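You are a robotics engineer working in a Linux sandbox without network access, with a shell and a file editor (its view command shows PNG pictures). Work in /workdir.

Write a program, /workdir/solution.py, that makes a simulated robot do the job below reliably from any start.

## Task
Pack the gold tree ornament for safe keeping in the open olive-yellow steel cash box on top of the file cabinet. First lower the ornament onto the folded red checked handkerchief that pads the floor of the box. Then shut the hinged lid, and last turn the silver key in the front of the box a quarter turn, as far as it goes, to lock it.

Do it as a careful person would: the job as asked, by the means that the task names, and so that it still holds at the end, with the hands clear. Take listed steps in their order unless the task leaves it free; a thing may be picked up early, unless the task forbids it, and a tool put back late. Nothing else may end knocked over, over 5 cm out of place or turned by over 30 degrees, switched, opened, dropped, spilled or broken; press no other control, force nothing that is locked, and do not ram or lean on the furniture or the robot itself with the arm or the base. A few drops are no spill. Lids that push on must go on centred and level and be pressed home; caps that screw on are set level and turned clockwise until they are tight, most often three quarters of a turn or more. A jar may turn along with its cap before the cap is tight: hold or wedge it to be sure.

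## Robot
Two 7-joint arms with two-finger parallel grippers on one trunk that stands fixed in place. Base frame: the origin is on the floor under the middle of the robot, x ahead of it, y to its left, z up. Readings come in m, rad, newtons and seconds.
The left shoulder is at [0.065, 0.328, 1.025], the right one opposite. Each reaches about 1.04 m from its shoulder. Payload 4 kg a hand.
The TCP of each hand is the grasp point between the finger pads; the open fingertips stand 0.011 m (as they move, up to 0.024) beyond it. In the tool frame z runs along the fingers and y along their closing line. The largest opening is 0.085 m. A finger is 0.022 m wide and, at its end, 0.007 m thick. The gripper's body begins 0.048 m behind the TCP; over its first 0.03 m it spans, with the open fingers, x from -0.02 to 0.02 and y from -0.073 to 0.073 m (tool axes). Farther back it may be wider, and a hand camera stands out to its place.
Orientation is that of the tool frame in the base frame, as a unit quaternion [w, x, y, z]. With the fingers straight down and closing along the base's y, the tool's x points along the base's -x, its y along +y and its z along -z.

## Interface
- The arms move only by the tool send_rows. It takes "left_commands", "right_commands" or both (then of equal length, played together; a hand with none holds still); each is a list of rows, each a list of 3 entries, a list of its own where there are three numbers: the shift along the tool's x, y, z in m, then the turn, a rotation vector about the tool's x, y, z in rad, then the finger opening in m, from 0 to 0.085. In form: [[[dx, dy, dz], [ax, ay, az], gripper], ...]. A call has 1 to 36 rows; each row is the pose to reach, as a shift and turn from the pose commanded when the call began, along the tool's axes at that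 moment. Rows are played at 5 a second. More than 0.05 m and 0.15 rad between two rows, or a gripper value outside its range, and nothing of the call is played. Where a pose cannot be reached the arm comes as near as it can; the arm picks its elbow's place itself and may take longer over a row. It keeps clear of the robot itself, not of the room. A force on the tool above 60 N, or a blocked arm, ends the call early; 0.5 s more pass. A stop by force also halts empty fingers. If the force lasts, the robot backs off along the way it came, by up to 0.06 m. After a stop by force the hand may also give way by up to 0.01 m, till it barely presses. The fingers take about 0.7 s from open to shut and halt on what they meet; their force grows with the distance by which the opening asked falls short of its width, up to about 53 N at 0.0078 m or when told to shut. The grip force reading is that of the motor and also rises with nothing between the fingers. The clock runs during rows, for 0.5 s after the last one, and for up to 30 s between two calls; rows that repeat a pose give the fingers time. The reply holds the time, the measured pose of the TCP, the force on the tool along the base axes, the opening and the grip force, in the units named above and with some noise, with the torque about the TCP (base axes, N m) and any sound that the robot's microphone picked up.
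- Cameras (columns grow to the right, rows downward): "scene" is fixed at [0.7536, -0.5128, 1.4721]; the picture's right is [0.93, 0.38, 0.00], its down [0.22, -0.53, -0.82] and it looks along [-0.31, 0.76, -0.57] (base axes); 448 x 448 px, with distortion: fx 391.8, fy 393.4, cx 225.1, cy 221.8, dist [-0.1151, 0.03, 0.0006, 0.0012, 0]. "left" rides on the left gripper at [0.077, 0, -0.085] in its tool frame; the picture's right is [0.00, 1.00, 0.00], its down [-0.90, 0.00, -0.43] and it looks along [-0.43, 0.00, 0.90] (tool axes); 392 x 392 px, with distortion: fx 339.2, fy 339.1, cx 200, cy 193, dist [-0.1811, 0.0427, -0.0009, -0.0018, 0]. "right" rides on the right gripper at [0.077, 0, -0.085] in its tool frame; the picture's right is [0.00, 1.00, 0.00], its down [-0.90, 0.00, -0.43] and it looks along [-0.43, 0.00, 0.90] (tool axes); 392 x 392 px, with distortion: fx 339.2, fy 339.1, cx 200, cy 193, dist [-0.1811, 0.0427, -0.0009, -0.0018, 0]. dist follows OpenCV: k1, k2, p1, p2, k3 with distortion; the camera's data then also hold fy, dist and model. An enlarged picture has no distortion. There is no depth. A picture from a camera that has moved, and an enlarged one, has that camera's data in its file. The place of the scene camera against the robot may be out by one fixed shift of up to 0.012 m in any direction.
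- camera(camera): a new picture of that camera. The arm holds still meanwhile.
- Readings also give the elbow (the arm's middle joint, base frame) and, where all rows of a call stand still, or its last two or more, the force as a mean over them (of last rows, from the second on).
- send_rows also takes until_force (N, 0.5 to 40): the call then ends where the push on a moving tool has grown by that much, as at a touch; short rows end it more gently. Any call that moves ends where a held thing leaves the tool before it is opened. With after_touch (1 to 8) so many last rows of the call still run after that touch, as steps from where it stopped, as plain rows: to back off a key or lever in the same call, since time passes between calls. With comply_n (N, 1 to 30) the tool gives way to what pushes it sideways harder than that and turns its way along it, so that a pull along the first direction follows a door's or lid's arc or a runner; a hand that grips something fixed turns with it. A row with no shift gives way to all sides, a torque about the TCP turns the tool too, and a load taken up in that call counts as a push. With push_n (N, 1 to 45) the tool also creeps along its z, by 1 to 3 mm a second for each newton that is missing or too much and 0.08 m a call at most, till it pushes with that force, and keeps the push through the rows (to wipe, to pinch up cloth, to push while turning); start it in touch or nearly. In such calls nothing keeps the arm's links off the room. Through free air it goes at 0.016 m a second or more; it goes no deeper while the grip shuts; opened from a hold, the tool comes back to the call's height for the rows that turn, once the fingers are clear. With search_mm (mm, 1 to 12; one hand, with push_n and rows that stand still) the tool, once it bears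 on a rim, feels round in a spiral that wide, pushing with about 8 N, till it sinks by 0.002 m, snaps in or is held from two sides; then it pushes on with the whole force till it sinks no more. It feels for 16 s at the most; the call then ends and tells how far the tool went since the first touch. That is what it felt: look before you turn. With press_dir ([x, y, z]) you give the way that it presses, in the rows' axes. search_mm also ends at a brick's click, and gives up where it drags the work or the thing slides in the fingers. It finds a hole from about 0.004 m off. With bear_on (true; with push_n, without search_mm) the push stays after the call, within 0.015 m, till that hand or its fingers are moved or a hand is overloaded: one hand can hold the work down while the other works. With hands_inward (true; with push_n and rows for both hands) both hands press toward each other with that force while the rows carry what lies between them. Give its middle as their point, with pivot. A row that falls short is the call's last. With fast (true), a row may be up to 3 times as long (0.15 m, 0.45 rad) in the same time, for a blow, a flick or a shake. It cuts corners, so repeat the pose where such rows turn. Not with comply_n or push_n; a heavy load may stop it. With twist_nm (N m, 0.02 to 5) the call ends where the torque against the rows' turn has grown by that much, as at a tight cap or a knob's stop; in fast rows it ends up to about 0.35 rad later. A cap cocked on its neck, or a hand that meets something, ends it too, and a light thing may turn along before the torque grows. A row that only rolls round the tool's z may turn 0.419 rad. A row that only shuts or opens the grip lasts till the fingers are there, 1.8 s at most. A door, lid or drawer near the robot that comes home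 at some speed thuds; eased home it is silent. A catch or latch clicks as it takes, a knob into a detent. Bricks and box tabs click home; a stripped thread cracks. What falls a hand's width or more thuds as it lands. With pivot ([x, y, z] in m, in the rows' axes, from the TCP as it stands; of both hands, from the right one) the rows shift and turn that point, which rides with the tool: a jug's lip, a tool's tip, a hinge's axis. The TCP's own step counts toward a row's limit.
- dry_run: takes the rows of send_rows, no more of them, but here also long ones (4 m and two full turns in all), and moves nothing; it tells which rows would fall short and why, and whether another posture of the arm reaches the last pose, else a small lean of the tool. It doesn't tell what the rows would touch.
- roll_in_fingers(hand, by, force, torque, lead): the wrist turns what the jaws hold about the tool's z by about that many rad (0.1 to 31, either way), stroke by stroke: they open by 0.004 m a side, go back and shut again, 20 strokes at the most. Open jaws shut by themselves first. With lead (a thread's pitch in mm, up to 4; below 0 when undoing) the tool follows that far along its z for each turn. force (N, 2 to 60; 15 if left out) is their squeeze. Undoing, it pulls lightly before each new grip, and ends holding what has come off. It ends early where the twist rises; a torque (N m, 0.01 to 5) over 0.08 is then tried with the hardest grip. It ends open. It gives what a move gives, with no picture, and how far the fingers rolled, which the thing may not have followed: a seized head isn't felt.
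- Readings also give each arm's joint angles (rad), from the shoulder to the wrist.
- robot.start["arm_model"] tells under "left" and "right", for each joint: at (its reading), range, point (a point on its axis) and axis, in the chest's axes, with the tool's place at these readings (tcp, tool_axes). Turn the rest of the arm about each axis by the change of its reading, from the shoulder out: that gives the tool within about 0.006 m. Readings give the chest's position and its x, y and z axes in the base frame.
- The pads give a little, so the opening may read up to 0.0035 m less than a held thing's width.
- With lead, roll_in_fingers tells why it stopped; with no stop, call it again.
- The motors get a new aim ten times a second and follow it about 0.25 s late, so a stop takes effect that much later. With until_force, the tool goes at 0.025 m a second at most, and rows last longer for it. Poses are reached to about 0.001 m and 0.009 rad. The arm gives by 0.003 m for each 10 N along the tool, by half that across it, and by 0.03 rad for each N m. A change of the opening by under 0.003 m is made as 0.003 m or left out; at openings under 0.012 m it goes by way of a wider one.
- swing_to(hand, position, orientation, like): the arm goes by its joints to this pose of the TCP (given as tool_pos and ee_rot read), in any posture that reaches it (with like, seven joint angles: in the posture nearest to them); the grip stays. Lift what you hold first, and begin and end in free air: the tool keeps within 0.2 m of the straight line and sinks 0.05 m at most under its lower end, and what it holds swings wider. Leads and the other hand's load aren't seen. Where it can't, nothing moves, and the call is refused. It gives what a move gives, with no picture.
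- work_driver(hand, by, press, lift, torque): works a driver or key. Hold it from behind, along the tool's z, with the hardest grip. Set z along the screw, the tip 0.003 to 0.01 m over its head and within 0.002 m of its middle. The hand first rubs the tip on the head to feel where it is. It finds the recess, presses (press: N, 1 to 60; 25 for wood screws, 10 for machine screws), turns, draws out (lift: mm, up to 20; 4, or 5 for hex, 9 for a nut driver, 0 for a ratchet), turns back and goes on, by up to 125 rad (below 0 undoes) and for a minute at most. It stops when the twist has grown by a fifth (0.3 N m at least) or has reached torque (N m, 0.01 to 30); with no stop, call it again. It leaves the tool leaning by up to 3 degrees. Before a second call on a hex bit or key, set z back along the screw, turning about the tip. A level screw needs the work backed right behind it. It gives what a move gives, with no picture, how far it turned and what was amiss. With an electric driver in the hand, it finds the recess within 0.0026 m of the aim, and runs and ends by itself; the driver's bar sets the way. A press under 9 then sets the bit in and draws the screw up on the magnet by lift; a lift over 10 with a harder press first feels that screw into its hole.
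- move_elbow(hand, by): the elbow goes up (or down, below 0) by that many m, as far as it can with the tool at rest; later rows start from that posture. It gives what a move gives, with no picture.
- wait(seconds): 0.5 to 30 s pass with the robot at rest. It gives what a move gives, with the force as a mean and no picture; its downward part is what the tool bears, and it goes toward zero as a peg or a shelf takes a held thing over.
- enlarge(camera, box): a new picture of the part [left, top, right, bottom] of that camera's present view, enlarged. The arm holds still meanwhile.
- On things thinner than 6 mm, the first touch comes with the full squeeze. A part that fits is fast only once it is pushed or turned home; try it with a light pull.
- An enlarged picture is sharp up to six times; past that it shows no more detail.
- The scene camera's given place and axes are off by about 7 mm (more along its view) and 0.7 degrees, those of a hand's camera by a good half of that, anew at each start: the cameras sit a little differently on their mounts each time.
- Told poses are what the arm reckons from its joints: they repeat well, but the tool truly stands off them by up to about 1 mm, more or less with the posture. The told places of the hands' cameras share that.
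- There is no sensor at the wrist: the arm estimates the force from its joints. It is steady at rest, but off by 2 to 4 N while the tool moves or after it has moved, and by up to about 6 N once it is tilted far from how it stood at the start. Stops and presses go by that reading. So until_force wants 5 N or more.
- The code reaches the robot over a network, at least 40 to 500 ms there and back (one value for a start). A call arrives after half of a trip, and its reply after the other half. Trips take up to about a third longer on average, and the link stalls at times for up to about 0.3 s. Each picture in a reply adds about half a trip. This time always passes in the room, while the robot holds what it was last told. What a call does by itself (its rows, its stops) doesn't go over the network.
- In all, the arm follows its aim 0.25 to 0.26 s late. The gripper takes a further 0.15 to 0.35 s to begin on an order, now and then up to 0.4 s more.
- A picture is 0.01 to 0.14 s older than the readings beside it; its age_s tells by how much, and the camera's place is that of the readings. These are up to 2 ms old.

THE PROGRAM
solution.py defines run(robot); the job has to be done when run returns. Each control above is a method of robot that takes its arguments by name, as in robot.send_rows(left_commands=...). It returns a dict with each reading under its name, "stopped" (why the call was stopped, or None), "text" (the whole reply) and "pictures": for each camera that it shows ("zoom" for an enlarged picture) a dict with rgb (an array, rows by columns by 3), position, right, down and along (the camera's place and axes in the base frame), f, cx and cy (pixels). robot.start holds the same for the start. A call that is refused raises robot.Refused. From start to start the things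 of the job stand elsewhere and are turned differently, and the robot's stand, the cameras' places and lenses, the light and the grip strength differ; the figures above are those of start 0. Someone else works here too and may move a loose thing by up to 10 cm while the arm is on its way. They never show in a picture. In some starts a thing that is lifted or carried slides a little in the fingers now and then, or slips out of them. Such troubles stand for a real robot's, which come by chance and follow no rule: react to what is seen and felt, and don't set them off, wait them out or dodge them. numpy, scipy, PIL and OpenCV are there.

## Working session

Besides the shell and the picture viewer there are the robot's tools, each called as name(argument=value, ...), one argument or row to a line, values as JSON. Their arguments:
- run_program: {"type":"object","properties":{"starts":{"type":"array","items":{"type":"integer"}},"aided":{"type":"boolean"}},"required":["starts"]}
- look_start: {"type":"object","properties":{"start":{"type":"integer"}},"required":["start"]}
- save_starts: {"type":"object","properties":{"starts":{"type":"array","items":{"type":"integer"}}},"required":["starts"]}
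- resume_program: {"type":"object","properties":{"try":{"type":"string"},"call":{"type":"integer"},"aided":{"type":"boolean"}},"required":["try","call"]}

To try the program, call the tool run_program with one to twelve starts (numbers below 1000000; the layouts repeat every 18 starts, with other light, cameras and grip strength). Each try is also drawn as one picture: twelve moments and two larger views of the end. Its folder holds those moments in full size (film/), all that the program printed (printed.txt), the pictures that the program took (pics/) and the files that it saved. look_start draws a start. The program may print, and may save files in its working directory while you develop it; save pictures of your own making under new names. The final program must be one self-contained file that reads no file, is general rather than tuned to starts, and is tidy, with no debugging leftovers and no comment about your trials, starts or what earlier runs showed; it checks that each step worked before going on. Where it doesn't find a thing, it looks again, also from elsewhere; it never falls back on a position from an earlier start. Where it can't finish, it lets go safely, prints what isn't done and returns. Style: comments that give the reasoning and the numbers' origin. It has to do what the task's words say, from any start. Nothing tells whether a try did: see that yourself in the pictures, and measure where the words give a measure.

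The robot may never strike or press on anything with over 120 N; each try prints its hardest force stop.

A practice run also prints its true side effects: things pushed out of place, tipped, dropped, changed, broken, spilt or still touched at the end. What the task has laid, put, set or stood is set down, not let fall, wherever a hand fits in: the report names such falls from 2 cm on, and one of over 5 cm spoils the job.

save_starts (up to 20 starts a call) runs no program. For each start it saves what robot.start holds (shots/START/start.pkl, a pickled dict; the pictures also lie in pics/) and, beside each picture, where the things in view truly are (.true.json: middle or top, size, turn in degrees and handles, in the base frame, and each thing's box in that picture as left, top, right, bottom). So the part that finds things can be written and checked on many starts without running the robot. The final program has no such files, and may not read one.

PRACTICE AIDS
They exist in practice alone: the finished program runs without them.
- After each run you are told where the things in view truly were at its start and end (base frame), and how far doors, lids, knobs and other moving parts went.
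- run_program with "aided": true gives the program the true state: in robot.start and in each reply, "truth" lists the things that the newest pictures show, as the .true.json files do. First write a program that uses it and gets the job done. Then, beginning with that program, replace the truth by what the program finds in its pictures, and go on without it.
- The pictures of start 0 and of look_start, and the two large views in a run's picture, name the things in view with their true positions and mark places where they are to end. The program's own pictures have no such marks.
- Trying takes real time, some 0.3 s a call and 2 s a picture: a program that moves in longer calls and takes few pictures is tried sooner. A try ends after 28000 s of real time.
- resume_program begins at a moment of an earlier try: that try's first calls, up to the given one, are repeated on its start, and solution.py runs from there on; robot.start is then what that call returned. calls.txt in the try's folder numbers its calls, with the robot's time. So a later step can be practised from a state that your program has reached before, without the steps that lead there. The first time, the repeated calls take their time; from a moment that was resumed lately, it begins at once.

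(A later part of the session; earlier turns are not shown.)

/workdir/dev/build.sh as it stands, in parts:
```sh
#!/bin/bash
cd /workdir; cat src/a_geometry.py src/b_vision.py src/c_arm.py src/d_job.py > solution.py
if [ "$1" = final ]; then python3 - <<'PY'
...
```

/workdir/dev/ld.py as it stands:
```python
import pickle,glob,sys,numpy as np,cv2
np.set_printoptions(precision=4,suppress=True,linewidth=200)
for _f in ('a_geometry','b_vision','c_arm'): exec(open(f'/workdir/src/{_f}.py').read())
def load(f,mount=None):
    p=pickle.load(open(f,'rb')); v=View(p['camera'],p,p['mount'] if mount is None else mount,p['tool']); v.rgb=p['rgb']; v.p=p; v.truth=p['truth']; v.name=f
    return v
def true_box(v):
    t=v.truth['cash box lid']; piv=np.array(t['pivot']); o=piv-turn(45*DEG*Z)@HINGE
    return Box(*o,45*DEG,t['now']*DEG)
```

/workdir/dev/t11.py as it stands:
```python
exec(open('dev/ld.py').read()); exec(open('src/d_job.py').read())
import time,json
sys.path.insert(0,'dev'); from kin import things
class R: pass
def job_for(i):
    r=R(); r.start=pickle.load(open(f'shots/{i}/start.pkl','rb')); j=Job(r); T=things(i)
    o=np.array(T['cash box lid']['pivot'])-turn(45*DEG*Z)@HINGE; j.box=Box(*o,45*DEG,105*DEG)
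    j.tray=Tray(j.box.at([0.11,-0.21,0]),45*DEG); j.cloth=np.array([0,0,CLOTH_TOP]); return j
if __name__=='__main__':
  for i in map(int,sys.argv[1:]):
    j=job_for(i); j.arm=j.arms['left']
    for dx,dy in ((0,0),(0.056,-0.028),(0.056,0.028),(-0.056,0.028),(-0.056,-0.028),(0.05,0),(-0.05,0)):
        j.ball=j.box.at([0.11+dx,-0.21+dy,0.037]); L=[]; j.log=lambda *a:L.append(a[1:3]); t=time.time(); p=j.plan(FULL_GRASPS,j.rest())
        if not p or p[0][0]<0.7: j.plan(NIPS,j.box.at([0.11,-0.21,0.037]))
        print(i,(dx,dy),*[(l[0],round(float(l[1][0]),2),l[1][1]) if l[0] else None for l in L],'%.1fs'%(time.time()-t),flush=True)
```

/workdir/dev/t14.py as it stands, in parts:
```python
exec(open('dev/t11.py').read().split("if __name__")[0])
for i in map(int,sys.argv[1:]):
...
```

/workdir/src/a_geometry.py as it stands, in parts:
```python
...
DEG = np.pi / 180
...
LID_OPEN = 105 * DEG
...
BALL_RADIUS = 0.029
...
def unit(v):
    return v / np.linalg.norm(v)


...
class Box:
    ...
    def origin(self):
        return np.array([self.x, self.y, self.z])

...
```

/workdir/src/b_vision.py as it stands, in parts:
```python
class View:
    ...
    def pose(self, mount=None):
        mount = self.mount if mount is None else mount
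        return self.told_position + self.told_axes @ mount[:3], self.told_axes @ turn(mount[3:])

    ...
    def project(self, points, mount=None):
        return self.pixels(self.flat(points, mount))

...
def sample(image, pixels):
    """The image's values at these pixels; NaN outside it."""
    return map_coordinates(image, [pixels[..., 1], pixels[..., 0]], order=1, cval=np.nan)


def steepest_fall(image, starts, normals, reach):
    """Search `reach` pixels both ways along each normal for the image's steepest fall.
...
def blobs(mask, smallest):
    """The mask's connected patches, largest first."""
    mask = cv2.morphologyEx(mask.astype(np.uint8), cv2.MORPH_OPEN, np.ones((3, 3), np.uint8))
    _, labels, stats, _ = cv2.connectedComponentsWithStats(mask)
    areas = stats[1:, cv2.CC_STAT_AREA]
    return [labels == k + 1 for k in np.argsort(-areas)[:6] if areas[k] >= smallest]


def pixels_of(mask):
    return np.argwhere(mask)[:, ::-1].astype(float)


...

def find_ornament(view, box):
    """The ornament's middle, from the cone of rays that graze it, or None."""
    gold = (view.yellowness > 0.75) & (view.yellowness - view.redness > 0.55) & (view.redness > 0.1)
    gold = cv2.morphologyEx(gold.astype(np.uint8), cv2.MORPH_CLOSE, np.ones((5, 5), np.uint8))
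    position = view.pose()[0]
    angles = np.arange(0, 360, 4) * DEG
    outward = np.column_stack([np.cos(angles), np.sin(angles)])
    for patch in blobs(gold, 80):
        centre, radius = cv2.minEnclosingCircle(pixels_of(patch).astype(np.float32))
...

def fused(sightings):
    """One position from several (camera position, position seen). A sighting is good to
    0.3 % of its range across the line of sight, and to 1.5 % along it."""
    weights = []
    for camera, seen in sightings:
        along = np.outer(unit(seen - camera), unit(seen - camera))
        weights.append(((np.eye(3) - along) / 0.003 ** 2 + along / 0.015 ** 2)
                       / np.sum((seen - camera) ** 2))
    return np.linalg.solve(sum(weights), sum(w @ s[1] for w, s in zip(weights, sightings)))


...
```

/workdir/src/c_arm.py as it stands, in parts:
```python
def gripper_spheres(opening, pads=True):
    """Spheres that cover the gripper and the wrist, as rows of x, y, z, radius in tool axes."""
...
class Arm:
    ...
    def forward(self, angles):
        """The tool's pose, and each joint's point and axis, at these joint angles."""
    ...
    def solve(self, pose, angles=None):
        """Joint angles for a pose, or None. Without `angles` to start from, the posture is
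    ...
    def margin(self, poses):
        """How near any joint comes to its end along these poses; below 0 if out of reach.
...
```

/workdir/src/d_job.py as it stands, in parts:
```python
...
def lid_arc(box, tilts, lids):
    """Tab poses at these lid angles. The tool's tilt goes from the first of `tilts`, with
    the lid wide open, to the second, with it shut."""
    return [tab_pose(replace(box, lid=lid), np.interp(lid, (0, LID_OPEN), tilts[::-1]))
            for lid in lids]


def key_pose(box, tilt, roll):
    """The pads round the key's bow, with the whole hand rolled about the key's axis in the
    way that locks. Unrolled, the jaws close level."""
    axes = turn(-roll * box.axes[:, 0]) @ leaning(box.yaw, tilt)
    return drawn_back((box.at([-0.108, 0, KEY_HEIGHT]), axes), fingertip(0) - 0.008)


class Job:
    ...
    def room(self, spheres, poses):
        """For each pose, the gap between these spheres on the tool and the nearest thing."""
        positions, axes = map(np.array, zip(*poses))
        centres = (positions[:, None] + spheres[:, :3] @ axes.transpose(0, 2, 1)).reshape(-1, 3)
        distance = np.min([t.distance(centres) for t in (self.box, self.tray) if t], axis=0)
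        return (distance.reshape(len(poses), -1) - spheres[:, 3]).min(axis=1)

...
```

View /workdir/dev/m.png

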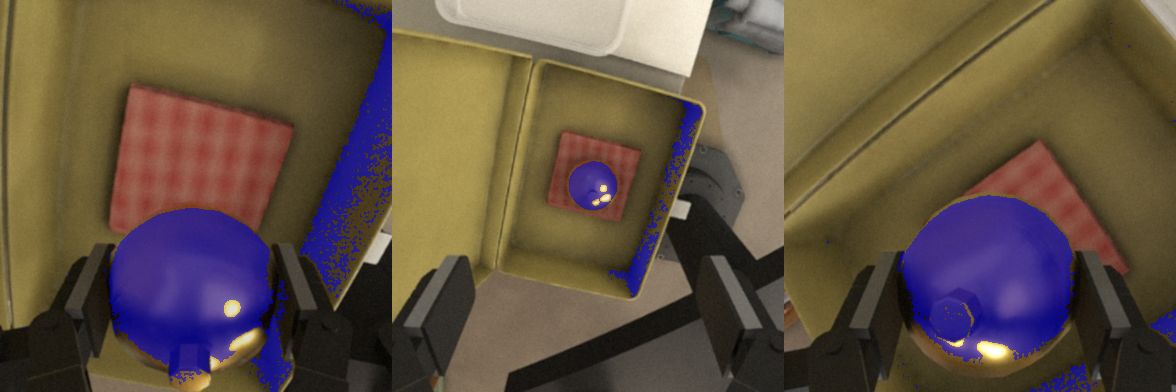

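```bash
cd /workdir; python3 - <<'EOF'
p='src/b_vision.py'; s=open(p).read()
old=s[s.index("def find_ornament(view, box):"):s.index("def fused(sightings):")]
new='''def fit_ball(view, patch):
    """The middle of a ball round a patch of gold, from the cone of rays that graze it.
    Returns it with the share of the ball's outline that the picture bears out."""
    position, angles = view.pose()[0], np.arange(0, 360, 4) * DEG
    outward = np.column_stack([np.cos(angles), np.sin(angles)])
    centre, radius = cv2.minEnclosingCircle(pixels_of(patch).astype(np.float32))
    starts = centre + radius * outward
    for reach in (3 + int(radius / 6), 3):
        # Gold reflects hardly any blue, whatever it mirrors, so blue shows its edge best.
        # Only the outer fifth pales, where it mirrors a white ground at a grazing angle.
        edges, found = steepest_fall(-view.blue, starts, outward, reach)
        deep, inside, outside = (sample(view.yellowness, edges + k * outward)
                                 for k in (-2 - radius / 5, -3, 3))
        found &= (deep > 0.65) & (inside - outside > 0.15)
        if found.mean() < 0.25:
            return position, 0.0
        # Rays that graze a ball all have the same product with its direction.
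        rays, weights = view.rays(edges[found]), np.ones(found.sum())
        for _ in range(8):
            axis = np.linalg.lstsq(rays * weights[:, None], weights, rcond=None)[0]
            cone = np.arccos(min(1 / np.linalg.norm(axis), 0.99999))
            off = (np.arccos(np.minimum(rays @ unit(axis), 1)) - cone) * view.focal[0]
            weights = 1 / np.sqrt(1 + (off / (0.5 + radius / 80)) ** 2)
        axis = unit(axis)
        around = view.rays(starts)
        around -= np.outer(around @ axis, axis)
        around /= np.linalg.norm(around, axis=1, keepdims=True)
        starts = view.project(position + np.cos(cone) * axis + np.sin(cone) * around)
    return (position + axis * BALL_RADIUS / np.sin(cone),
            np.sum(np.abs(off) < 1 + radius / 30) / len(angles))


def find_ornament(view, box):
    """The ornament's middle, or None. Shadows in the box are as yellow as its paler parts,
    so both a wide and a strict idea of gold are tried, and the roundest patch is taken."""
    best, ornament = 1 / 3, None
    for level in (0.75, 1.0):
        gold = (view.yellowness > np.maximum(level, view.redness + 0.55)) & (view.redness > 0.1)
        gold = cv2.morphologyEx(np.uint8(gold), cv2.MORPH_CLOSE, np.ones((5, 5), np.uint8))
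        for patch in blobs(gold, 80):
            middle, share = fit_ball(view, patch)
            slack = 0.1 * np.linalg.norm(middle - view.pose()[0])   # range by size is weak
            if share > best and -slack < middle[2] - box.z - BALL_RADIUS < 0.13 + slack:
                best, ornament = share, middle
    return ornament


'''
s=s.replace(old,new); open(p,'w').write(s)
EOF
python3 dev/t16.py '009*' '010*' '007*' 2>&1 | tail -40
cat > dev/t18.py <<'EOF'
exec(open('dev/t11.py').read().split("if __name__")[0])
for i in map(int,sys.argv[1:]):
    j=job_for(i); j.box=replace(j.box,lid=0.0); j.arm=a=j.arms['right']
    print(i,j.box.origin)
    for roll in (-90,-67,-45,-22,0,22,45,67,90):
        o=[]
        for t in (25,35,45,55):
            p=key_pose(j.box,t*DEG,roll*DEG); q=a.solve(p)
            if q is None: o.append('   none'.ljust(42)); continue
            e,w=a.forward(q)[1][[3,5]]
            pole=np.linalg.norm(np.linspace(e,w,6)[:,:2],axis=1).min(); out=unit(e-a.shoulder)[:2]@unit((w-a.shoulder)[:2])
            o.append('sl %5.2f out %5.2f pole %.2f room %4.0f   '%(a.slack(q).min(),out,pole,1e3*j.room(gripper_spheres(0.04,pads=False),[p])[0]))
        print('%4d'%roll,*o)
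EOF
python3 dev/t18.py 5 0 7
```

```text
('runs/007_start5/20_left.pkl', 'left', 'shut', np.True_, np.float64(0.4236305002919419), None, None)
('runs/010_start10/04_left.pkl', 'left', 'look_at', np.True_, np.float64(0.5652008303737021), None, None)
('runs/010_start13/17_scene.pkl', 'scene', 'pack', np.True_, np.float64(0.9264823433666618), np.float64(0.07482360795114863), np.float64(0.004924431646788512))
('runs/010_start2/04_left.pkl', 'left', 'look_at', np.True_, np.float64(0.5003698188418719), None, None)
('runs/010_start3/04_left.pkl', 'left', 'look_at', np.True_, np.float64(0.5394892456347904), None, None)
('runs/010_start5/15_scene.pkl', 'scene', 'pack', np.True_, np.float64(0.778962145575673), np.float64(0.1731963699218481), np.float64(0.00798494384374664))
('runs/010_start5/17_scene.pkl', 'scene', 'pack', np.True_, np.float64(0.9043640785014905), np.float64(0.10881324744416218), np.float64(0.004871098816177824))
('runs/010_start7/15_scene.pkl', 'scene', 'pack', np.True_, np.float64(0.8795205328919816), np.float64(0.12050959961623359), np.float64(0.0064330107023602675))
('runs/010_start7/17_scene.pkl', 'scene', 'pack', np.True_, np.float64(0.9429374481888847), np.float64(0.14770051289319583), np.float64(0.004640517080907332))
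0 0.15 22 22 range -2.3 +- 2.6  across 0.8 max 1.7
0.15 0.2 21 21 range -3.7 +- 2.5  across 0.8 max 2.0
0.2 0.28 27 27 range -3.6 +- 2.6  across 1.0 max 2.4
0.28 0.4 52 52 range -3.0 +- 5.3  across 1.6 max 3.4
0.4 0.6 59 55 range -0.9 +- 9.9  across 2.7 max 6.3
0.6 2 99 98 range -8.3 +- 33.9  across 2.7 max 8.0
5 [0.4444 0.1044 0.733 ]
 -90 sl  0.45 out  0.79 pole 0.55 room  -26    sl  0.26 out  0.65 pole 0.52 room  -26    sl  0.07 out  0.48 pole 0.47 room  -26       none                                   
 -67 sl  0.63 out  0.80 pole 0.53 room  -19    sl  0.47 out  0.72 pole 0.49 room   -7    sl  0.32 out  0.65 pole 0.45 room   -2    sl  0.21 out  0.66 pole 0.41 room   -6   
 -45 sl  0.45 out  0.74 pole 0.47 room    2    sl  0.29 out  0.72 pole 0.44 room    8    sl  0.16 out  0.74 pole 0.41 room   14    sl  0.05 out  0.82 pole 0.37 room   18   
 -22 sl  0.33 out  0.62 pole 0.38 room    1    sl  0.17 out  0.66 pole 0.35 room    8    sl  0.03 out  0.75 pole 0.33 room   14       none                                   
   0 sl  0.30 out  0.57 pole 0.25 room    4    sl  0.13 out  0.61 pole 0.23 room   11       none                                       none                                   
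  22 sl  0.37 out  0.64 pole 0.04 room    1    sl  0.21 out  0.68 pole 0.02 room    8    sl  0.07 out  0.74 pole 0.01 room   14       none                                   
  45 sl  0.54 out  0.77 pole 0.04 room    2    sl  0.37 out  0.76 pole 0.02 room    8    sl  0.23 out  0.74 pole 0.02 room   14    sl  0.12 out  0.75 pole 0.04 room   18   
  67 sl  0.74 out  0.86 pole 0.08 room  -19    sl  0.57 out  0.81 pole 0.06 room   -7    sl  0.41 out  0.73 pole 0.01 room   -2    sl  0.28 out  0.65 pole 0.04 room   -6   
  90 sl  0.59 out  0.88 pole 0.10 room  -26    sl  0.49 out  0.81 pole 0.07 room  -26    sl  0.31 out  0.67 pole 0.02 room  -26    sl  0.11 out  0.50 pole 0.05 room  -26   
0 [0.5924 0.1824 0.733 ]
 -90 sl  0.45 out  0.90 pole 0.62 room  -26    sl  0.34 out  0.81 pole 0.61 room  -26    sl  0.15 out  0.67 pole 0.56 room  -26    sl  0.00 out  0.54 pole 0.51 room  -26   
 -67 sl  0.75 out  0.91 pole 0.61 room  -19    sl  0.64 out  0.84 pole 0.59 room   -7    sl  0.46 out  0.76 pole 0.54 room   -2    sl  0.36 out  0.69 pole 0.49 room   -6   
 -45 sl  1.02 out  0.85 pole 0.56 room    2    sl  0.85 out  0.81 pole 0.54 room    8    sl  0.69 out  0.78 pole 0.50 room   14    sl  0.56 out  0.77 pole 0.46 room   18   
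 -22 sl  0.91 out  0.76 pole 0.46 room    1    sl  0.72 out  0.75 pole 0.46 room    8    sl  0.57 out  0.76 pole 0.43 room   14    sl  0.46 out  0.80 pole 0.40 room   20   
   0 sl  0.85 out  0.71 pole 0.31 room    4    sl  0.66 out  0.71 pole 0.32 room   11    sl  0.51 out  0.74 pole 0.33 room   17    sl  0.40 out  0.80 pole 0.34 room   24   
  22 sl  0.86 out  0.75 pole 0.16 room    1    sl  0.67 out  0.75 pole 0.13 room    8    sl  0.52 out  0.76 pole 0.12 room   14    sl  0.41 out  0.81 pole 0.16 room   20   
  45 sl  0.97 out  0.84 pole 0.08 room    2    sl  0.77 out  0.81 pole 0.07 room    8    sl  0.60 out  0.79 pole 0.08 room   14    sl  0.48 out  0.80 pole 0.08 room   18   
  67 sl  0.79 out  0.90 pole 0.08 room  -19    sl  0.66 out  0.84 pole 0.09 room   -7    sl  0.50 out  0.76 pole 0.07 room   -2    sl  0.45 out  0.72 pole 0.05 room   -6   
  90 sl  0.48 out  0.90 pole 0.08 room  -26    sl  0.36 out  0.80 pole 0.08 room  -26    sl  0.16 out  0.66 pole 0.05 room  -26    sl  0.03 out  0.54 pole 0.01 room  -26   
7 [0.6644 0.2544 0.733 ]
 -90 sl  0.36 out  0.95 pole 0.54 room  -26    sl  0.34 out  0.89 pole 0.59 room  -26    sl  0.18 out  0.77 pole 0.58 room  -26    sl  0.00 out  0.65 pole 0.54 room  -26   
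 -67 sl  0.66 out  0.96 pole 0.57 room  -19    sl  0.62 out  0.91 pole 0.60 room   -7    sl  0.48 out  0.84 pole 0.59 room   -2    sl  0.35 out  0.76 pole 0.54 room   -6   
 -45 sl  0.92 out  0.92 pole 0.53 room    2    sl  0.88 out  0.88 pole 0.56 room    8    sl  0.77 out  0.85 pole 0.55 room   14    sl  0.70 out  0.82 pole 0.50 room   18   
 -22 sl  1.14 out  0.85 pole 0.44 room    1    sl  1.11 out  0.83 pole 0.47 room    8    sl  0.93 out  0.82 pole 0.48 room   14    sl  0.80 out  0.83 pole 0.45 room   20   
   0 sl  1.23 out  0.82 pole 0.33 room    4    sl  1.04 out  0.80 pole 0.33 room   11    sl  0.87 out  0.80 pole 0.33 room   17    sl  0.75 out  0.83 pole 0.34 room   24   
  22 sl  1.17 out  0.85 pole 0.22 room    1    sl  1.06 out  0.82 pole 0.19 room    8    sl  0.88 out  0.82 pole 0.17 room   14    sl  0.75 out  0.84 pole 0.18 room   20   
  45 sl  0.96 out  0.91 pole 0.15 room    2    sl  0.93 out  0.88 pole 0.11 room    8    sl  0.83 out  0.85 pole 0.09 room   14    sl  0.78 out  0.83 pole 0.10 room   18   
  67 sl  0.71 out  0.96 pole 0.13 room  -19    sl  0.66 out  0.91 pole 0.10 room   -7    sl  0.52 out  0.83 pole 0.08 room   -2    sl  0.42 out  0.77 pole 0.08 room   -6   
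  90 sl  0.42 out  0.95 pole 0.13 room  -26    sl  0.37 out  0.88 pole 0.08 room  -26    sl  0.20 out  0.76 pole 0.04 room  -26    sl  0.03 out  0.64 pole 0.02 room  -26   
```

```bash
cd /workdir; ls runs/007_start5 runs/008_start5 | head -70; tail -n 42 runs/007_start5/log.txt | cut -c1-250; echo ----; cat runs/008_start5/log.txt | cut -c1-250 | tail -n 60; cat dev/e1.py
```

```text
runs/007_start5:
00_scene.pkl
01_right.pkl
02_left.pkl
03_left.pkl
04_left.pkl
05_left.pkl
06_scene.pkl
07_left.pkl
08_left.pkl
09_scene.pkl
10_left.pkl
11_left.pkl
12_left.pkl
13_left.pkl
14_left.pkl
15_left.pkl
16_scene.pkl
17_left.pkl
18_left.pkl
19_left.pkl
20_left.pkl
21_left.pkl
22_left.pkl
23_left.pkl
24_left.pkl
25_left.pkl
26_left.pkl
27_left.pkl
calls.txt
film
film.png
log.txt
pics
printed.txt
solution.py

runs/008_start5:
00_left.pkl
01_left.pkl
02_left.pkl
03_scene.pkl
04_left.pkl
05_left.pkl
06_left.pkl
07_left.pkl
08_left.pkl
09_left.pkl
10_left.pkl
11_left.pkl
12_left.pkl
13_left.pkl
14_left.pkl
15_left.pkl
16_left.pkl
17_left.pkl
18_left.pkl
19_left.pkl
20_left.pkl
calls.txt
film
film.png
log.txt
pics
printed.txt
solution.py
   send_ l t75 F [1.9, -2.0, 1.6] T [-0.11, 0.06, 0.5] w 0.0500 23 q [1.0,0.5,0.4,1.8,0.7,0.9,-1.9] ez 1.40
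   send_ l t78 F [-0.4, 1.4, 1.6] T [-0.03, 0.06, 0.34] w 0.0500 22 q [1.2,0.5,0.4,1.8,0.7,1.1,-2.0] ez 1.40
arc None
   send_ l t80 F [4.0, 0.8, -0.2] T [0.03, 0.54, 0.72] w 0.0500 23 q [1.4,0.6,0.3,1.7,0.6,1.2,-2.2] ez 1.37
arc None
   send_ l t83 F [4.4, -0.1, 1.2] T [-0.03, 0.33, 0.44] w 0.0500 23 q [1.4,0.8,0.3,1.7,0.6,1.1,-2.4] ez 1.32
arc None
   send_ l t84 F [1.3, -2.0, 2.9] T [0.13, 0.22, 0.5] w 0.0500 23 q [1.4,0.8,0.3,1.7,0.6,1.1,-2.4] ez 1.31 heard: click stopped in row 4 (left hand): the force on the tool changed by as much as was asked; the commanded pose now lies on the row's line
home stopped in row 4 (left hand): the force on the tool changed by as much as was asked; the commanded pose now lies on the row's line, as far along as the tool got True [0.0027 0.0014 0.0150]
   send_ l t86 F [0.7, -2.5, 1.8] T [0.07, 0.17, 0.21] w 0.0689 0 q [1.4,0.8,0.3,1.7,0.6,1.1,-2.4] ez 1.31
   send_ l t88 F [0.4, -0.5, 1.0] T [-0.06, 0.22, 0.01] w 0.0689 0 q [1.5,0.8,0.3,1.6,0.5,1.2,-2.4] ez 1.32
key plan left 1.300 55.000
   send_ l t89 F [1.0, -1.3, -1.1] T [0.1, 0.02, 0.1] w 0.0609 0 q [1.5,0.7,0.3,1.5,0.6,1.5,-2.3] ez 1.35
   pic 21_left
refit (0.833) ERR hinge [-0.2, 2.2, 0.3] yaw 0.52 lid 0.83
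   send_ l t91 F [1.8, 0.2, 1.2] T [-0.22, 0.25, 0.27] w 0.0609 0 q [1.6,1.1,0.3,1.4,0.5,1.4,-2.5] ez 1.23
   pic 22_left
   send_ l t93 F [1.5, -2.3, 0.7] T [0.05, 0.1, 0.42] w 0.0396 0 q [1.6,1.0,0.3,1.5,0.5,1.3,-2.5] ez 1.24
   pic 23_left
   send_ l t95 F [1.1, -2.1, 1.5] T [-0.06, 0.09, 0.37] w 0.0396 0 q [1.5,1.0,0.3,1.6,0.6,1.1,-2.5] ez 1.23
to key None
   send_ l t98 F [1.0, -1.7, 1.3] T [-0.09, 0.05, 0.02] w 0.0219 55 q [1.5,1.0,0.3,1.6,0.6,1.1,-2.5] ez 1.23
   send_ l t100 F [0.9, -3.7, 2.8] T [0.18, 0.22, 0.44] w 0.0219 55 q [1.6,1.0,0.4,1.8,0.7,1.0,-2.8] ez 1.24 left hand out of reach, approached as far as the arm can: row 6 (row 6: the arm would meet the robot's body; short by 0.0 m and 0.052 rad)
turn out of reach False
   send_ l t102 F [1.0, -3.3, 1.8] T [0.12, 0.14, 0.38] w 0.0405 0 q [1.6,1.0,0.4,1.8,0.7,1.0,-2.8] ez 1.24
   send_ l t102 F [0.9, -3.2, 1.8] T [0.12, 0.13, 0.36] w 0.0405 0 q [1.6,1.0,0.4,1.8,0.7,1.0,-2.8] ez 1.24 left hand out of reach, approached as far as the arm can: row 1 (row 1: the arm would meet the robot's body; short by 0.009 m and 0.105 rad)
   send_ l t104 F [2.4, -1.5, 1.1] T [0.01, 0.36, 0.39] w 0.0405 0 q [1.6,1.1,0.3,1.4,0.6,1.4,-2.5] ez 1.23
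   pic 24_left
   send_ l t106 F [-0.7, -0.2, 0.4] T [-0.1, -0.09, 0.07] w 0.0252 0 q [1.3,1.3,0.1,0.9,0.5,1.9,-1.7] ez 1.12
   pic 25_left
   send_ l t109 F [0.6, -1.9, 0.9] T [0.03, -0.09, 0.22] w 0.0252 0 q [1.3,1.3,0.1,1.0,0.5,1.8,-1.7] ez 1.13
to key None
   send_ l t111 F [0.0, -4.3, 0.0] T [0.14, -0.19, 0.02] w 0.0027 51 q [1.3,1.3,0.1,1.0,0.5,1.8,-1.7] ez 1.13
   send_ l t115 F [1.3, -4.6, 6.5] T [0.7, 0.8, 0.07] w 0.0032 52 q [1.5,1.0,0.3,1.6,0.6,1.1,-2.5] ez 1.24 heard: click
turn None True
   send_ l t118 F [0.6, -3.0, 1.8] T [0.22, 0.1, 0.29] w 0.0248 0 q [1.5,1.0,0.3,1.6,0.6,1.1,-2.5] ez 1.24
   send_ l t119 F [0.5, 0.7, 1.1] T [-0.13, 0.17, -0.05] w 0.0248 0 q [1.6,1.0,0.3,1.6,0.6,1.2,-2.6] ez 1.25
   send_ l t120 F [0.7, -1.2, -0.1] T [-0.03, 0.04, 0.16] w 0.0248 0 q [1.6,1.1,0.3,1.4,0.6,1.4,-2.5] ez 1.23
   pic 26_left
   send_ l t122 F [1.4, -2.2, 0.2] T [0.15, 0.09, 0.29] w 0.0248 0 q [1.6,0.7,0.3,1.5,0.6,1.5,-2.3] ez 1.35
   pic 27_left
refit (0.873) ERR hinge [0.3, 1.7, 0.7] yaw 0.41 lid 0.61
----
   send_ l t61 F [2.6, -1.8, 0.6] T [0.3, 0.3, -0.31] w 0.0757 0 q [0.4,1.4,-0.1,0.0,-0.2,2.0,0.8] ez 1.10
   send_ l t63 F [0.1, -2.2, 10.2] T [-0.1, 0.5, 0.0] w 0.0768 4 q [0.6,1.0,0.1,1.0,-0.1,1.1,0.6] ez 1.24
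   send_ l t66 F [2.6, -0.8, 20.2] T [-0.22, 0.64, -0.07] w 0.0585 16 q [0.5,1.0,0.1,1.0,-0.1,1.1,0.6] ez 1.25
az -60 0.006 0.056 0.059
   pic 09_left
BALL (0.616 0.014 0.772) (0.062 0.062 0.058) -135.000 7
   send_ l t70 F [1.4, -1.5, 0.0] T [0.08, 0.14, -0.12] w 0.0751 0 q [0.5,1.0,0.1,1.0,-0.1,1.1,0.6] ez 1.25
   send_ l t71 F [-2.0, 0.0, 23.8] T [0.14, -0.06, -0.01] w 0.0825 24 q [0.6,1.0,0.2,1.0,-0.1,1.1,0.4] ez 1.24
   send_ l t73 F [-0.9, -1.5, 23.5] T [-0.05, 0.03, -0.11] w 0.0804 37 q [0.6,1.0,0.2,1.0,-0.1,1.1,0.4] ez 1.24
az -50 0.006 0.055 0.080
   pic 10_left
BALL (0.624 0.012 0.770) (0.062 0.062 0.058) -131.000 1
   send_ l t76 F [2.2, -1.8, 9.0] T [-0.07, 0.52, 0.04] w 0.0763 3 q [0.6,1.0,0.2,1.0,-0.1,1.1,0.4] ez 1.24
   send_ l t78 F [-1.6, -3.2, 26.4] T [-0.23, 0.39, -0.33] w 0.0808 30 q [0.6,1.1,0.2,1.0,-0.2,1.1,0.3] ez 1.23
   send_ l t80 F [-2.1, 4.9, 42.9] T [-0.66, 0.93, -0.49] w 0.0588 42 q [0.6,1.0,0.2,1.0,-0.2,1.1,0.3] ez 1.23
az -40 0.006 0.054 0.059
   pic 11_left
BALL (0.634 0.010 0.772) (0.062 0.062 0.058) -122.000 13
   send_ l t84 F [1.3, -0.2, 1.4] T [0.07, 0.27, -0.09] w 0.0757 0 q [0.6,1.0,0.2,1.0,-0.2,1.1,0.3] ez 1.23
   send_ l t86 F [-5.7, -3.2, 39.1] T [-0.55, 0.37, -0.19] w 0.0828 47 q [0.6,1.1,0.2,0.9,-0.2,1.1,0.1] ez 1.22
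   send_ l t87 F [-4.0, -3.4, 38.3] T [-0.55, 0.35, -0.1] w 0.0828 46 q [0.6,1.1,0.2,0.9,-0.2,1.1,0.1] ez 1.22
az -30 0.006 0.050 0.083
   pic 12_left
BALL (0.644 0.005 0.770) (0.062 0.062 0.058) -112.000 2
   send_ l t90 F [1.8, -0.3, 0.8] T [-0.01, 0.2, -0.16] w 0.0751 0 q [0.6,1.1,0.2,0.9,-0.2,1.1,0.1] ez 1.23 left hand out of reach, approached as far as the arm can: row 1 (row 1: the arm can't take that pose from this posture; short by 0.0 m and 0.0
   send_ l t92 F [0.2, 1.3, 11.6] T [-0.08, 0.31, -0.16] w 0.0751 11 q [0.6,1.1,0.2,1.0,-0.3,1.1,0.0] ez 1.23 stops so far: 1 stopped in row 3 (left hand): the arm was blocked (hand on something outside); the commanded pose is now the measured one
   send_ l t96 F [1.3, 2.1, 19.6] T [-0.47, 0.38, -0.18] w 0.0588 52 q [0.6,1.1,0.2,1.0,-0.3,1.1,0.0] ez 1.23 stops so far: 1
az -20 0.006 0.000 0.059
   pic 13_left
BALL (0.659 -0.010 0.772) (0.062 0.062 0.058) -102.000 16
   send_ l t98 F [-0.8, -0.5, 1.9] T [0.02, -0.11, -0.04] w 0.0751 0 q [0.6,1.1,0.2,1.0,-0.3,1.1,0.0] ez 1.23 stops so far: 1
   send_ l t100 F [0.1, -1.7, 12.0] T [-0.57, 0.34, -0.08] w 0.0760 5 q [0.6,1.2,0.1,0.7,-0.1,1.3,0.3] ez 1.18 stops so far: 1
   send_ l t102 F [-0.5, -4.0, 15.5] T [-0.29, 0.67, -0.18] w 0.0597 45 q [0.6,1.2,0.1,0.7,-0.1,1.3,0.3] ez 1.19 stops so far: 1
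az -45 0.020 0.050 0.060
   pic 14_left
BALL (0.654 -0.012 0.770) (0.062 0.062 0.058) -103.000 0
   send_ l t105 F [0.9, -2.3, 0.7] T [0.31, 0.2, -0.04] w 0.0751 0 q [0.6,1.2,0.1,0.7,-0.1,1.3,0.3] ez 1.19 stops so far: 1
   send_ l t106 F [0.3, 0.0, 0.4] T [0.02, 0.05, -0.07] w 0.0751 0 q [0.6,1.2,0.2,0.7,-0.1,1.3,0.3] ez 1.19 stops so far: 1
   send_ l t108 F [0.3, 0.0, 0.8] T [0.03, 0.05, -0.08] w 0.0609 56 q [0.6,1.2,0.2,0.7,-0.1,1.3,0.3] ez 1.19 stops so far: 1
az -45 0.030 0.045 0.061
   pic 15_left
BALL (0.657 -0.012 0.770) (0.062 0.062 0.058) -107.000 1
   send_ l t111 F [0.4, 0.0, 0.3] T [0.04, 0.06, -0.07] w 0.0751 0 q [0.6,1.2,0.2,0.7,-0.1,1.3,0.3] ez 1.19 stops so far: 1
   send_ l t112 F [0.4, -1.2, 2.2] T [0.11, 0.17, 0.0] w 0.0751 0 q [0.6,1.2,0.1,0.7,-0.1,1.3,0.3] ez 1.18 stops so far: 1
   send_ l t114 F [1.2, -1.5, 4.1] T [0.22, 0.22, -0.02] w 0.0609 34 q [0.6,1.2,0.1,0.7,-0.1,1.3,0.3] ez 1.18 stops so far: 1
   send_ l t116 F [0.2, -1.3, 1.3] T [0.13, 0.12, -0.13] w 0.0609 33 q [0.5,0.9,0.1,1.4,-0.5,0.4,0.7] ez 1.28 stops so far: 1
   pic 16_left
BALL (0.657 -0.012 0.779) (0.062 0.062 0.058) -110.000 25
   send_ l t118 F [0.4, -1.8, 1.7] T [0.12, 0.23, 0.1] w 0.0609 34 q [0.5,0.9,0.1,1.4,-0.5,0.4,0.7] ez 1.28 stops so far: 1
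   pic 17_left
BALL (0.657 -0.012 0.773) (0.062 0.062 0.058) -110.000 25
   send_ l t120 F [0.5, -1.7, 1.9] T [0.11, 0.25, 0.09] w 0.0757 0 q [0.5,0.9,0.1,1.4,-0.5,0.4,0.7] ez 1.28 stops so far: 1
   pic 18_left
BALL (0.656 -0.012 0.773) (0.062 0.062 0.058) -111.000 27
   send_ l t121 F [0.5, -1.7, 1.1] T [0.13, 0.14, -0.1] w 0.0757 0 q [0.5,0.8,0.1,1.4,-0.4,0.6,0.6] ez 1.31 stops so far: 1
   pic 19_left
BALL (0.656 -0.012 0.773) (0.062 0.062 0.058) -111.000 27
   wait r t125 F [1.4, 0.2, 1.4] T [0.06, 0.31, -0.13] w 0.0852 0 q [-0.6,-0.2,0.0,1.5,-0.0,1.7,0.1] ez 1.44 stops so far: 1
   pic 20_left
BALL (0.656 -0.012 0.773) (0.062 0.062 0.058) -111.000 27

def run(robot):
    _w(list(robot.start.keys()))
    if 'arm_model' not in robot.start:
        import pickle; robot.start['arm_model']=pickle.load(open('/workdir/shots/5/start.pkl','rb'))['arm_model']
    job=Job(robot); arm=job.arm=job.arms['left']; arm.opening=0.07
    def ball():
        job.look()
        t=_T['tree ornament']; _w('BALL',t['centre'],t['size'],t['yaw'],t['tilt']); return np.array(t['centre'])
    b=ball()
    ax=leaning(-73*DEG,0)@turn(-25*DEG*X)
    low=drawn_back((b,ax),0.011)
    arm.move([shifted(low,0.075*Z)]); ball()
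    _w('down',arm.move([low],speed=0.04,until_force=6)); ball(); job.look('scene')
    arm.grip(0.056); ball()
    arm.move([shifted(low,0.03*Z)],speed=0.05); ball()
    mid=np.array([0.670,0.034,0.770])
    arm.move([shifted(low,0.03*Z+mid-b)],speed=0.05); ball()
    _w('set',arm.move([shifted(low,-0.004*Z+mid-b)],speed=0.03,until_force=6),arm.pose[0]-low[0]-(mid-b)); ball()
    arm.grip(0.075); b=ball()
    arm.move([shifted(arm.pose,0.07*Z)])
    for az,h,g in ((-60,0.006,0.056),(-50,0.006,0.055),(-40,0.006,0.054),(-30,0.006,0.05),(-20,0.006,0.0),(-45,0.02,0.05),(-45,0.03,0.045)):
        p=drawn_back((b,leaning(az*DEG,0)),h)
        arm.move([p],speed=0.08); arm.grip(g); _w('az',az,h,g,arm.width); b=ball(); arm.grip(0.075)
    p=drawn_back((b,leaning(-45*DEG,0)),0.006); arm.move([p]); arm.grip(0.055)
    p=drawn_back((b+0.01*Z,leaning(-45*DEG,25*DEG)),0.006); arm.move([p]); ball()
    p=drawn_back((b+0.003*Z,leaning(-45*DEG,25*DEG)),0.006); arm.move([p]); ball()
    arm.grip(0.075); ball(); arm.move([shifted(arm.pose,0.07*Z)]); ball(); robot.wait(seconds=3); ball()
```

```bash
cd /workdir; cat > dev/t19.py <<'EOF'
exec(open('dev/t11.py').read().split("if __name__")[0])
rows=[]
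for i in range(18):
    j=job_for(i); rows.append((np.linalg.norm(j.box.origin[:2]),i,j))
for _,i,j in sorted(rows,key=lambda r:r[0]):
    o='%2d (%.2f %.2f)'%(i,j.box.x,j.box.y)
    for h in ('left','right'):
        a=j.arms[h]
        lid=[a.margin(lid_arc(j.box,np.array(t)*DEG,np.linspace(LID_OPEN,0,7))) for t in ((45,45),(45,30),(30,20),(55,45),(20,45),(30,55))]
        b=replace(j.box,lid=0.0)
        key=[a.margin([key_pose(b,t*DEG,r*DEG) for r in (-50,-33,-16,2)]) for t in (25,30,35,45,55)]
        o+=' | '+h[0]+' lid '+' '.join('%4.1f'%x for x in lid)+'  key '+' '.join('%5.2f'%x for x in key)
    print(o)
EOF
python3 dev/t19.py; grep -n "" runs/010_start5/calls.txt | sed -n 45,75p | cut -c1-150
```

```text
 5 (0.44 0.10) | l lid -0.1  0.2  0.4 -0.2  0.1 -0.1  key  0.15  0.02 -0.11 -0.29 -0.27 | r lid  0.0  0.2  0.3  0.0  0.0 -1.0  key  0.31  0.23  0.16  0.02 -1.00
 2 (0.46 0.12) | l lid -0.1  0.2  0.4 -0.2  0.1 -0.1  key  0.19  0.06 -0.07 -0.26 -0.26 | r lid  0.1  0.3  0.4  0.1  0.1 -1.0  key  0.37  0.29  0.22  0.08 -1.00
 9 (0.49 0.08) | l lid  0.0  0.3  0.5 -0.0  0.2 -0.0  key -1.00 -1.00  0.02 -0.09 -0.15 | r lid  0.1  0.3  0.4  0.1  0.1 -1.0  key  0.35  0.27  0.20  0.06 -1.00
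 6 (0.49 0.15) | l lid  0.0  0.3  0.4 -0.1  0.2 -0.0  key  0.23  0.16  0.03 -0.18 -0.23 | r lid  0.2  0.4  0.5  0.2 -1.0  0.1  key  0.49  0.41  0.34  0.20  0.11
16 (0.51 0.10) | l lid  0.1  0.3  0.5  0.0  0.2  0.0  key -1.00  0.03  0.07 -0.05 -0.13 | r lid  0.1  0.4  0.4  0.1  0.1  0.0  key  0.44  0.36  0.28  0.14  0.05
17 (0.51 0.10) | l lid  0.1  0.3  0.5  0.0  0.2  0.0  key -1.00  0.03  0.07 -0.05 -0.13 | r lid  0.1  0.4  0.4  0.1  0.1  0.0  key  0.43  0.36  0.28  0.14  0.05
 1 (0.51 0.17) | l lid  0.1  0.4  0.4 -0.0  0.3  0.1  key  0.26  0.25  0.11 -0.11 -0.19 | r lid  0.3  0.5  0.5  0.3 -1.0  0.2  key  0.59  0.51  0.43  0.30  0.20
14 (0.53 0.19) | l lid  0.1  0.4  0.4  0.0  0.3  0.1  key  0.29  0.33  0.20 -0.03 -0.13 | r lid  0.4  0.5 -1.0  0.4 -1.0 -1.0  key  0.66  0.61  0.53  0.40  0.30
15 (0.55 0.14) | l lid  0.2  0.4  0.5  0.1  0.3  0.1  key  0.04  0.10  0.16  0.06 -0.05 | r lid  0.3  0.5  0.4  0.3 -1.0  0.2  key  0.61  0.53  0.45  0.31  0.22
 8 (0.57 0.16) | l lid  0.2  0.5  0.5  0.2  0.4  0.2  key  0.06  0.13  0.20  0.12  0.00 | r lid  0.4  0.5 -1.0  0.4 -1.0 -1.0  key  0.67  0.61  0.53  0.39  0.30
 4 (0.56 0.22) | l lid  0.2  0.4  0.4  0.1  0.4  0.2  key  0.32  0.38  0.33  0.10 -0.03 | r lid  0.5  0.6 -1.0  0.5 -1.0 -1.0  key  0.72  0.71  0.68  0.54  0.43
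 0 (0.59 0.18) | l lid  0.3  0.5  0.5  0.2  0.4  0.3  key  0.09  0.17  0.24  0.22  0.09 | r lid  0.5  0.6 -1.0  0.5 -1.0 -1.0  key  0.71  0.71  0.66  0.52  0.42
12 (0.63 0.14) | l lid  0.4  0.6  0.6  0.4  0.5  0.3  key -1.00 -1.00 -1.00  0.14  0.22 | r lid  0.5  0.6 -1.0  0.5 -1.0 -1.0  key  0.71  0.71  0.66  0.52  0.42
 3 (0.61 0.20) | l lid  0.4  0.5  0.5  0.3  0.5  0.3  key  0.10  0.19  0.27  0.31  0.16 | r lid  0.3  0.3 -1.0  0.6 -1.0 -1.0  key  0.75  0.74  0.74  0.62  0.52
13 (0.66 0.18) | l lid  0.5  0.6  0.6  0.5  0.6  0.4  key -1.00 -1.00 -1.00  0.21  0.33 | r lid -1.0 -1.0 -1.0  0.6 -1.0 -1.0  key  0.76  0.75  0.75  0.68  0.57
10 (0.67 0.19) | l lid  0.6  0.6  0.6  0.5  0.6  0.5  key -1.00 -1.00 -1.00  0.23  0.36 | r lid -1.0 -1.0 -1.0  0.5 -1.0 -1.0  key  0.77  0.76  0.76  0.71  0.59
11 (0.67 0.19) | l lid  0.6  0.6  0.6  0.5  0.5  0.5  key -1.00 -1.00 -1.00  0.23  0.38 | r lid -1.0 -1.0 -1.0  0.4 -1.0 -1.0  key  0.78  0.77  0.76  0.71  0.59
 7 (0.66 0.25) | l lid  0.6  0.6  0.6  0.5  0.6  0.5  key  0.10  0.22  0.32  0.50  0.37 | r lid -1.0 -1.0 -1.0 -1.0 -1.0 -1.0  key  0.82  0.81  0.80  0.70  0.62
45:45 71.2 s camera
46:46 72.5 s send_rows
47:47 75.5 s swing_to
48:48 76.5 s send_rows
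49:49 80.2 s swing_to
50:50 80.3 s dry_run
51:51 83.3 s send_rows
52:52 83.4 s camera
53:53 83.5 s dry_run
54:54 86.5 s send_rows
55:55 86.6 s camera
56:56 86.7 s dry_run
57:57 89.7 s send_rows
58:58 89.7 s camera
59:59 89.8 s camera
60:60 90.3 s dry_run
61:61 93.3 s send_rows
62:62 93.4 s camera
63:63 93.5 s camera
64:64 93.7 s dry_run
65:65 95.4 s send_rows
66:66 98.2 s send_rows
67:67 100.5 s send_rows
68:68 106.3 s send_rows
69:69 108.7 s send_rows
70:70 110.9 s send_rows
71:71 112.9 s send_rows
72:72 113.0 s dry_run
73:73 115.0 s send_rows
74:74 115.0 s camera
75:75 115.2 s camera
```

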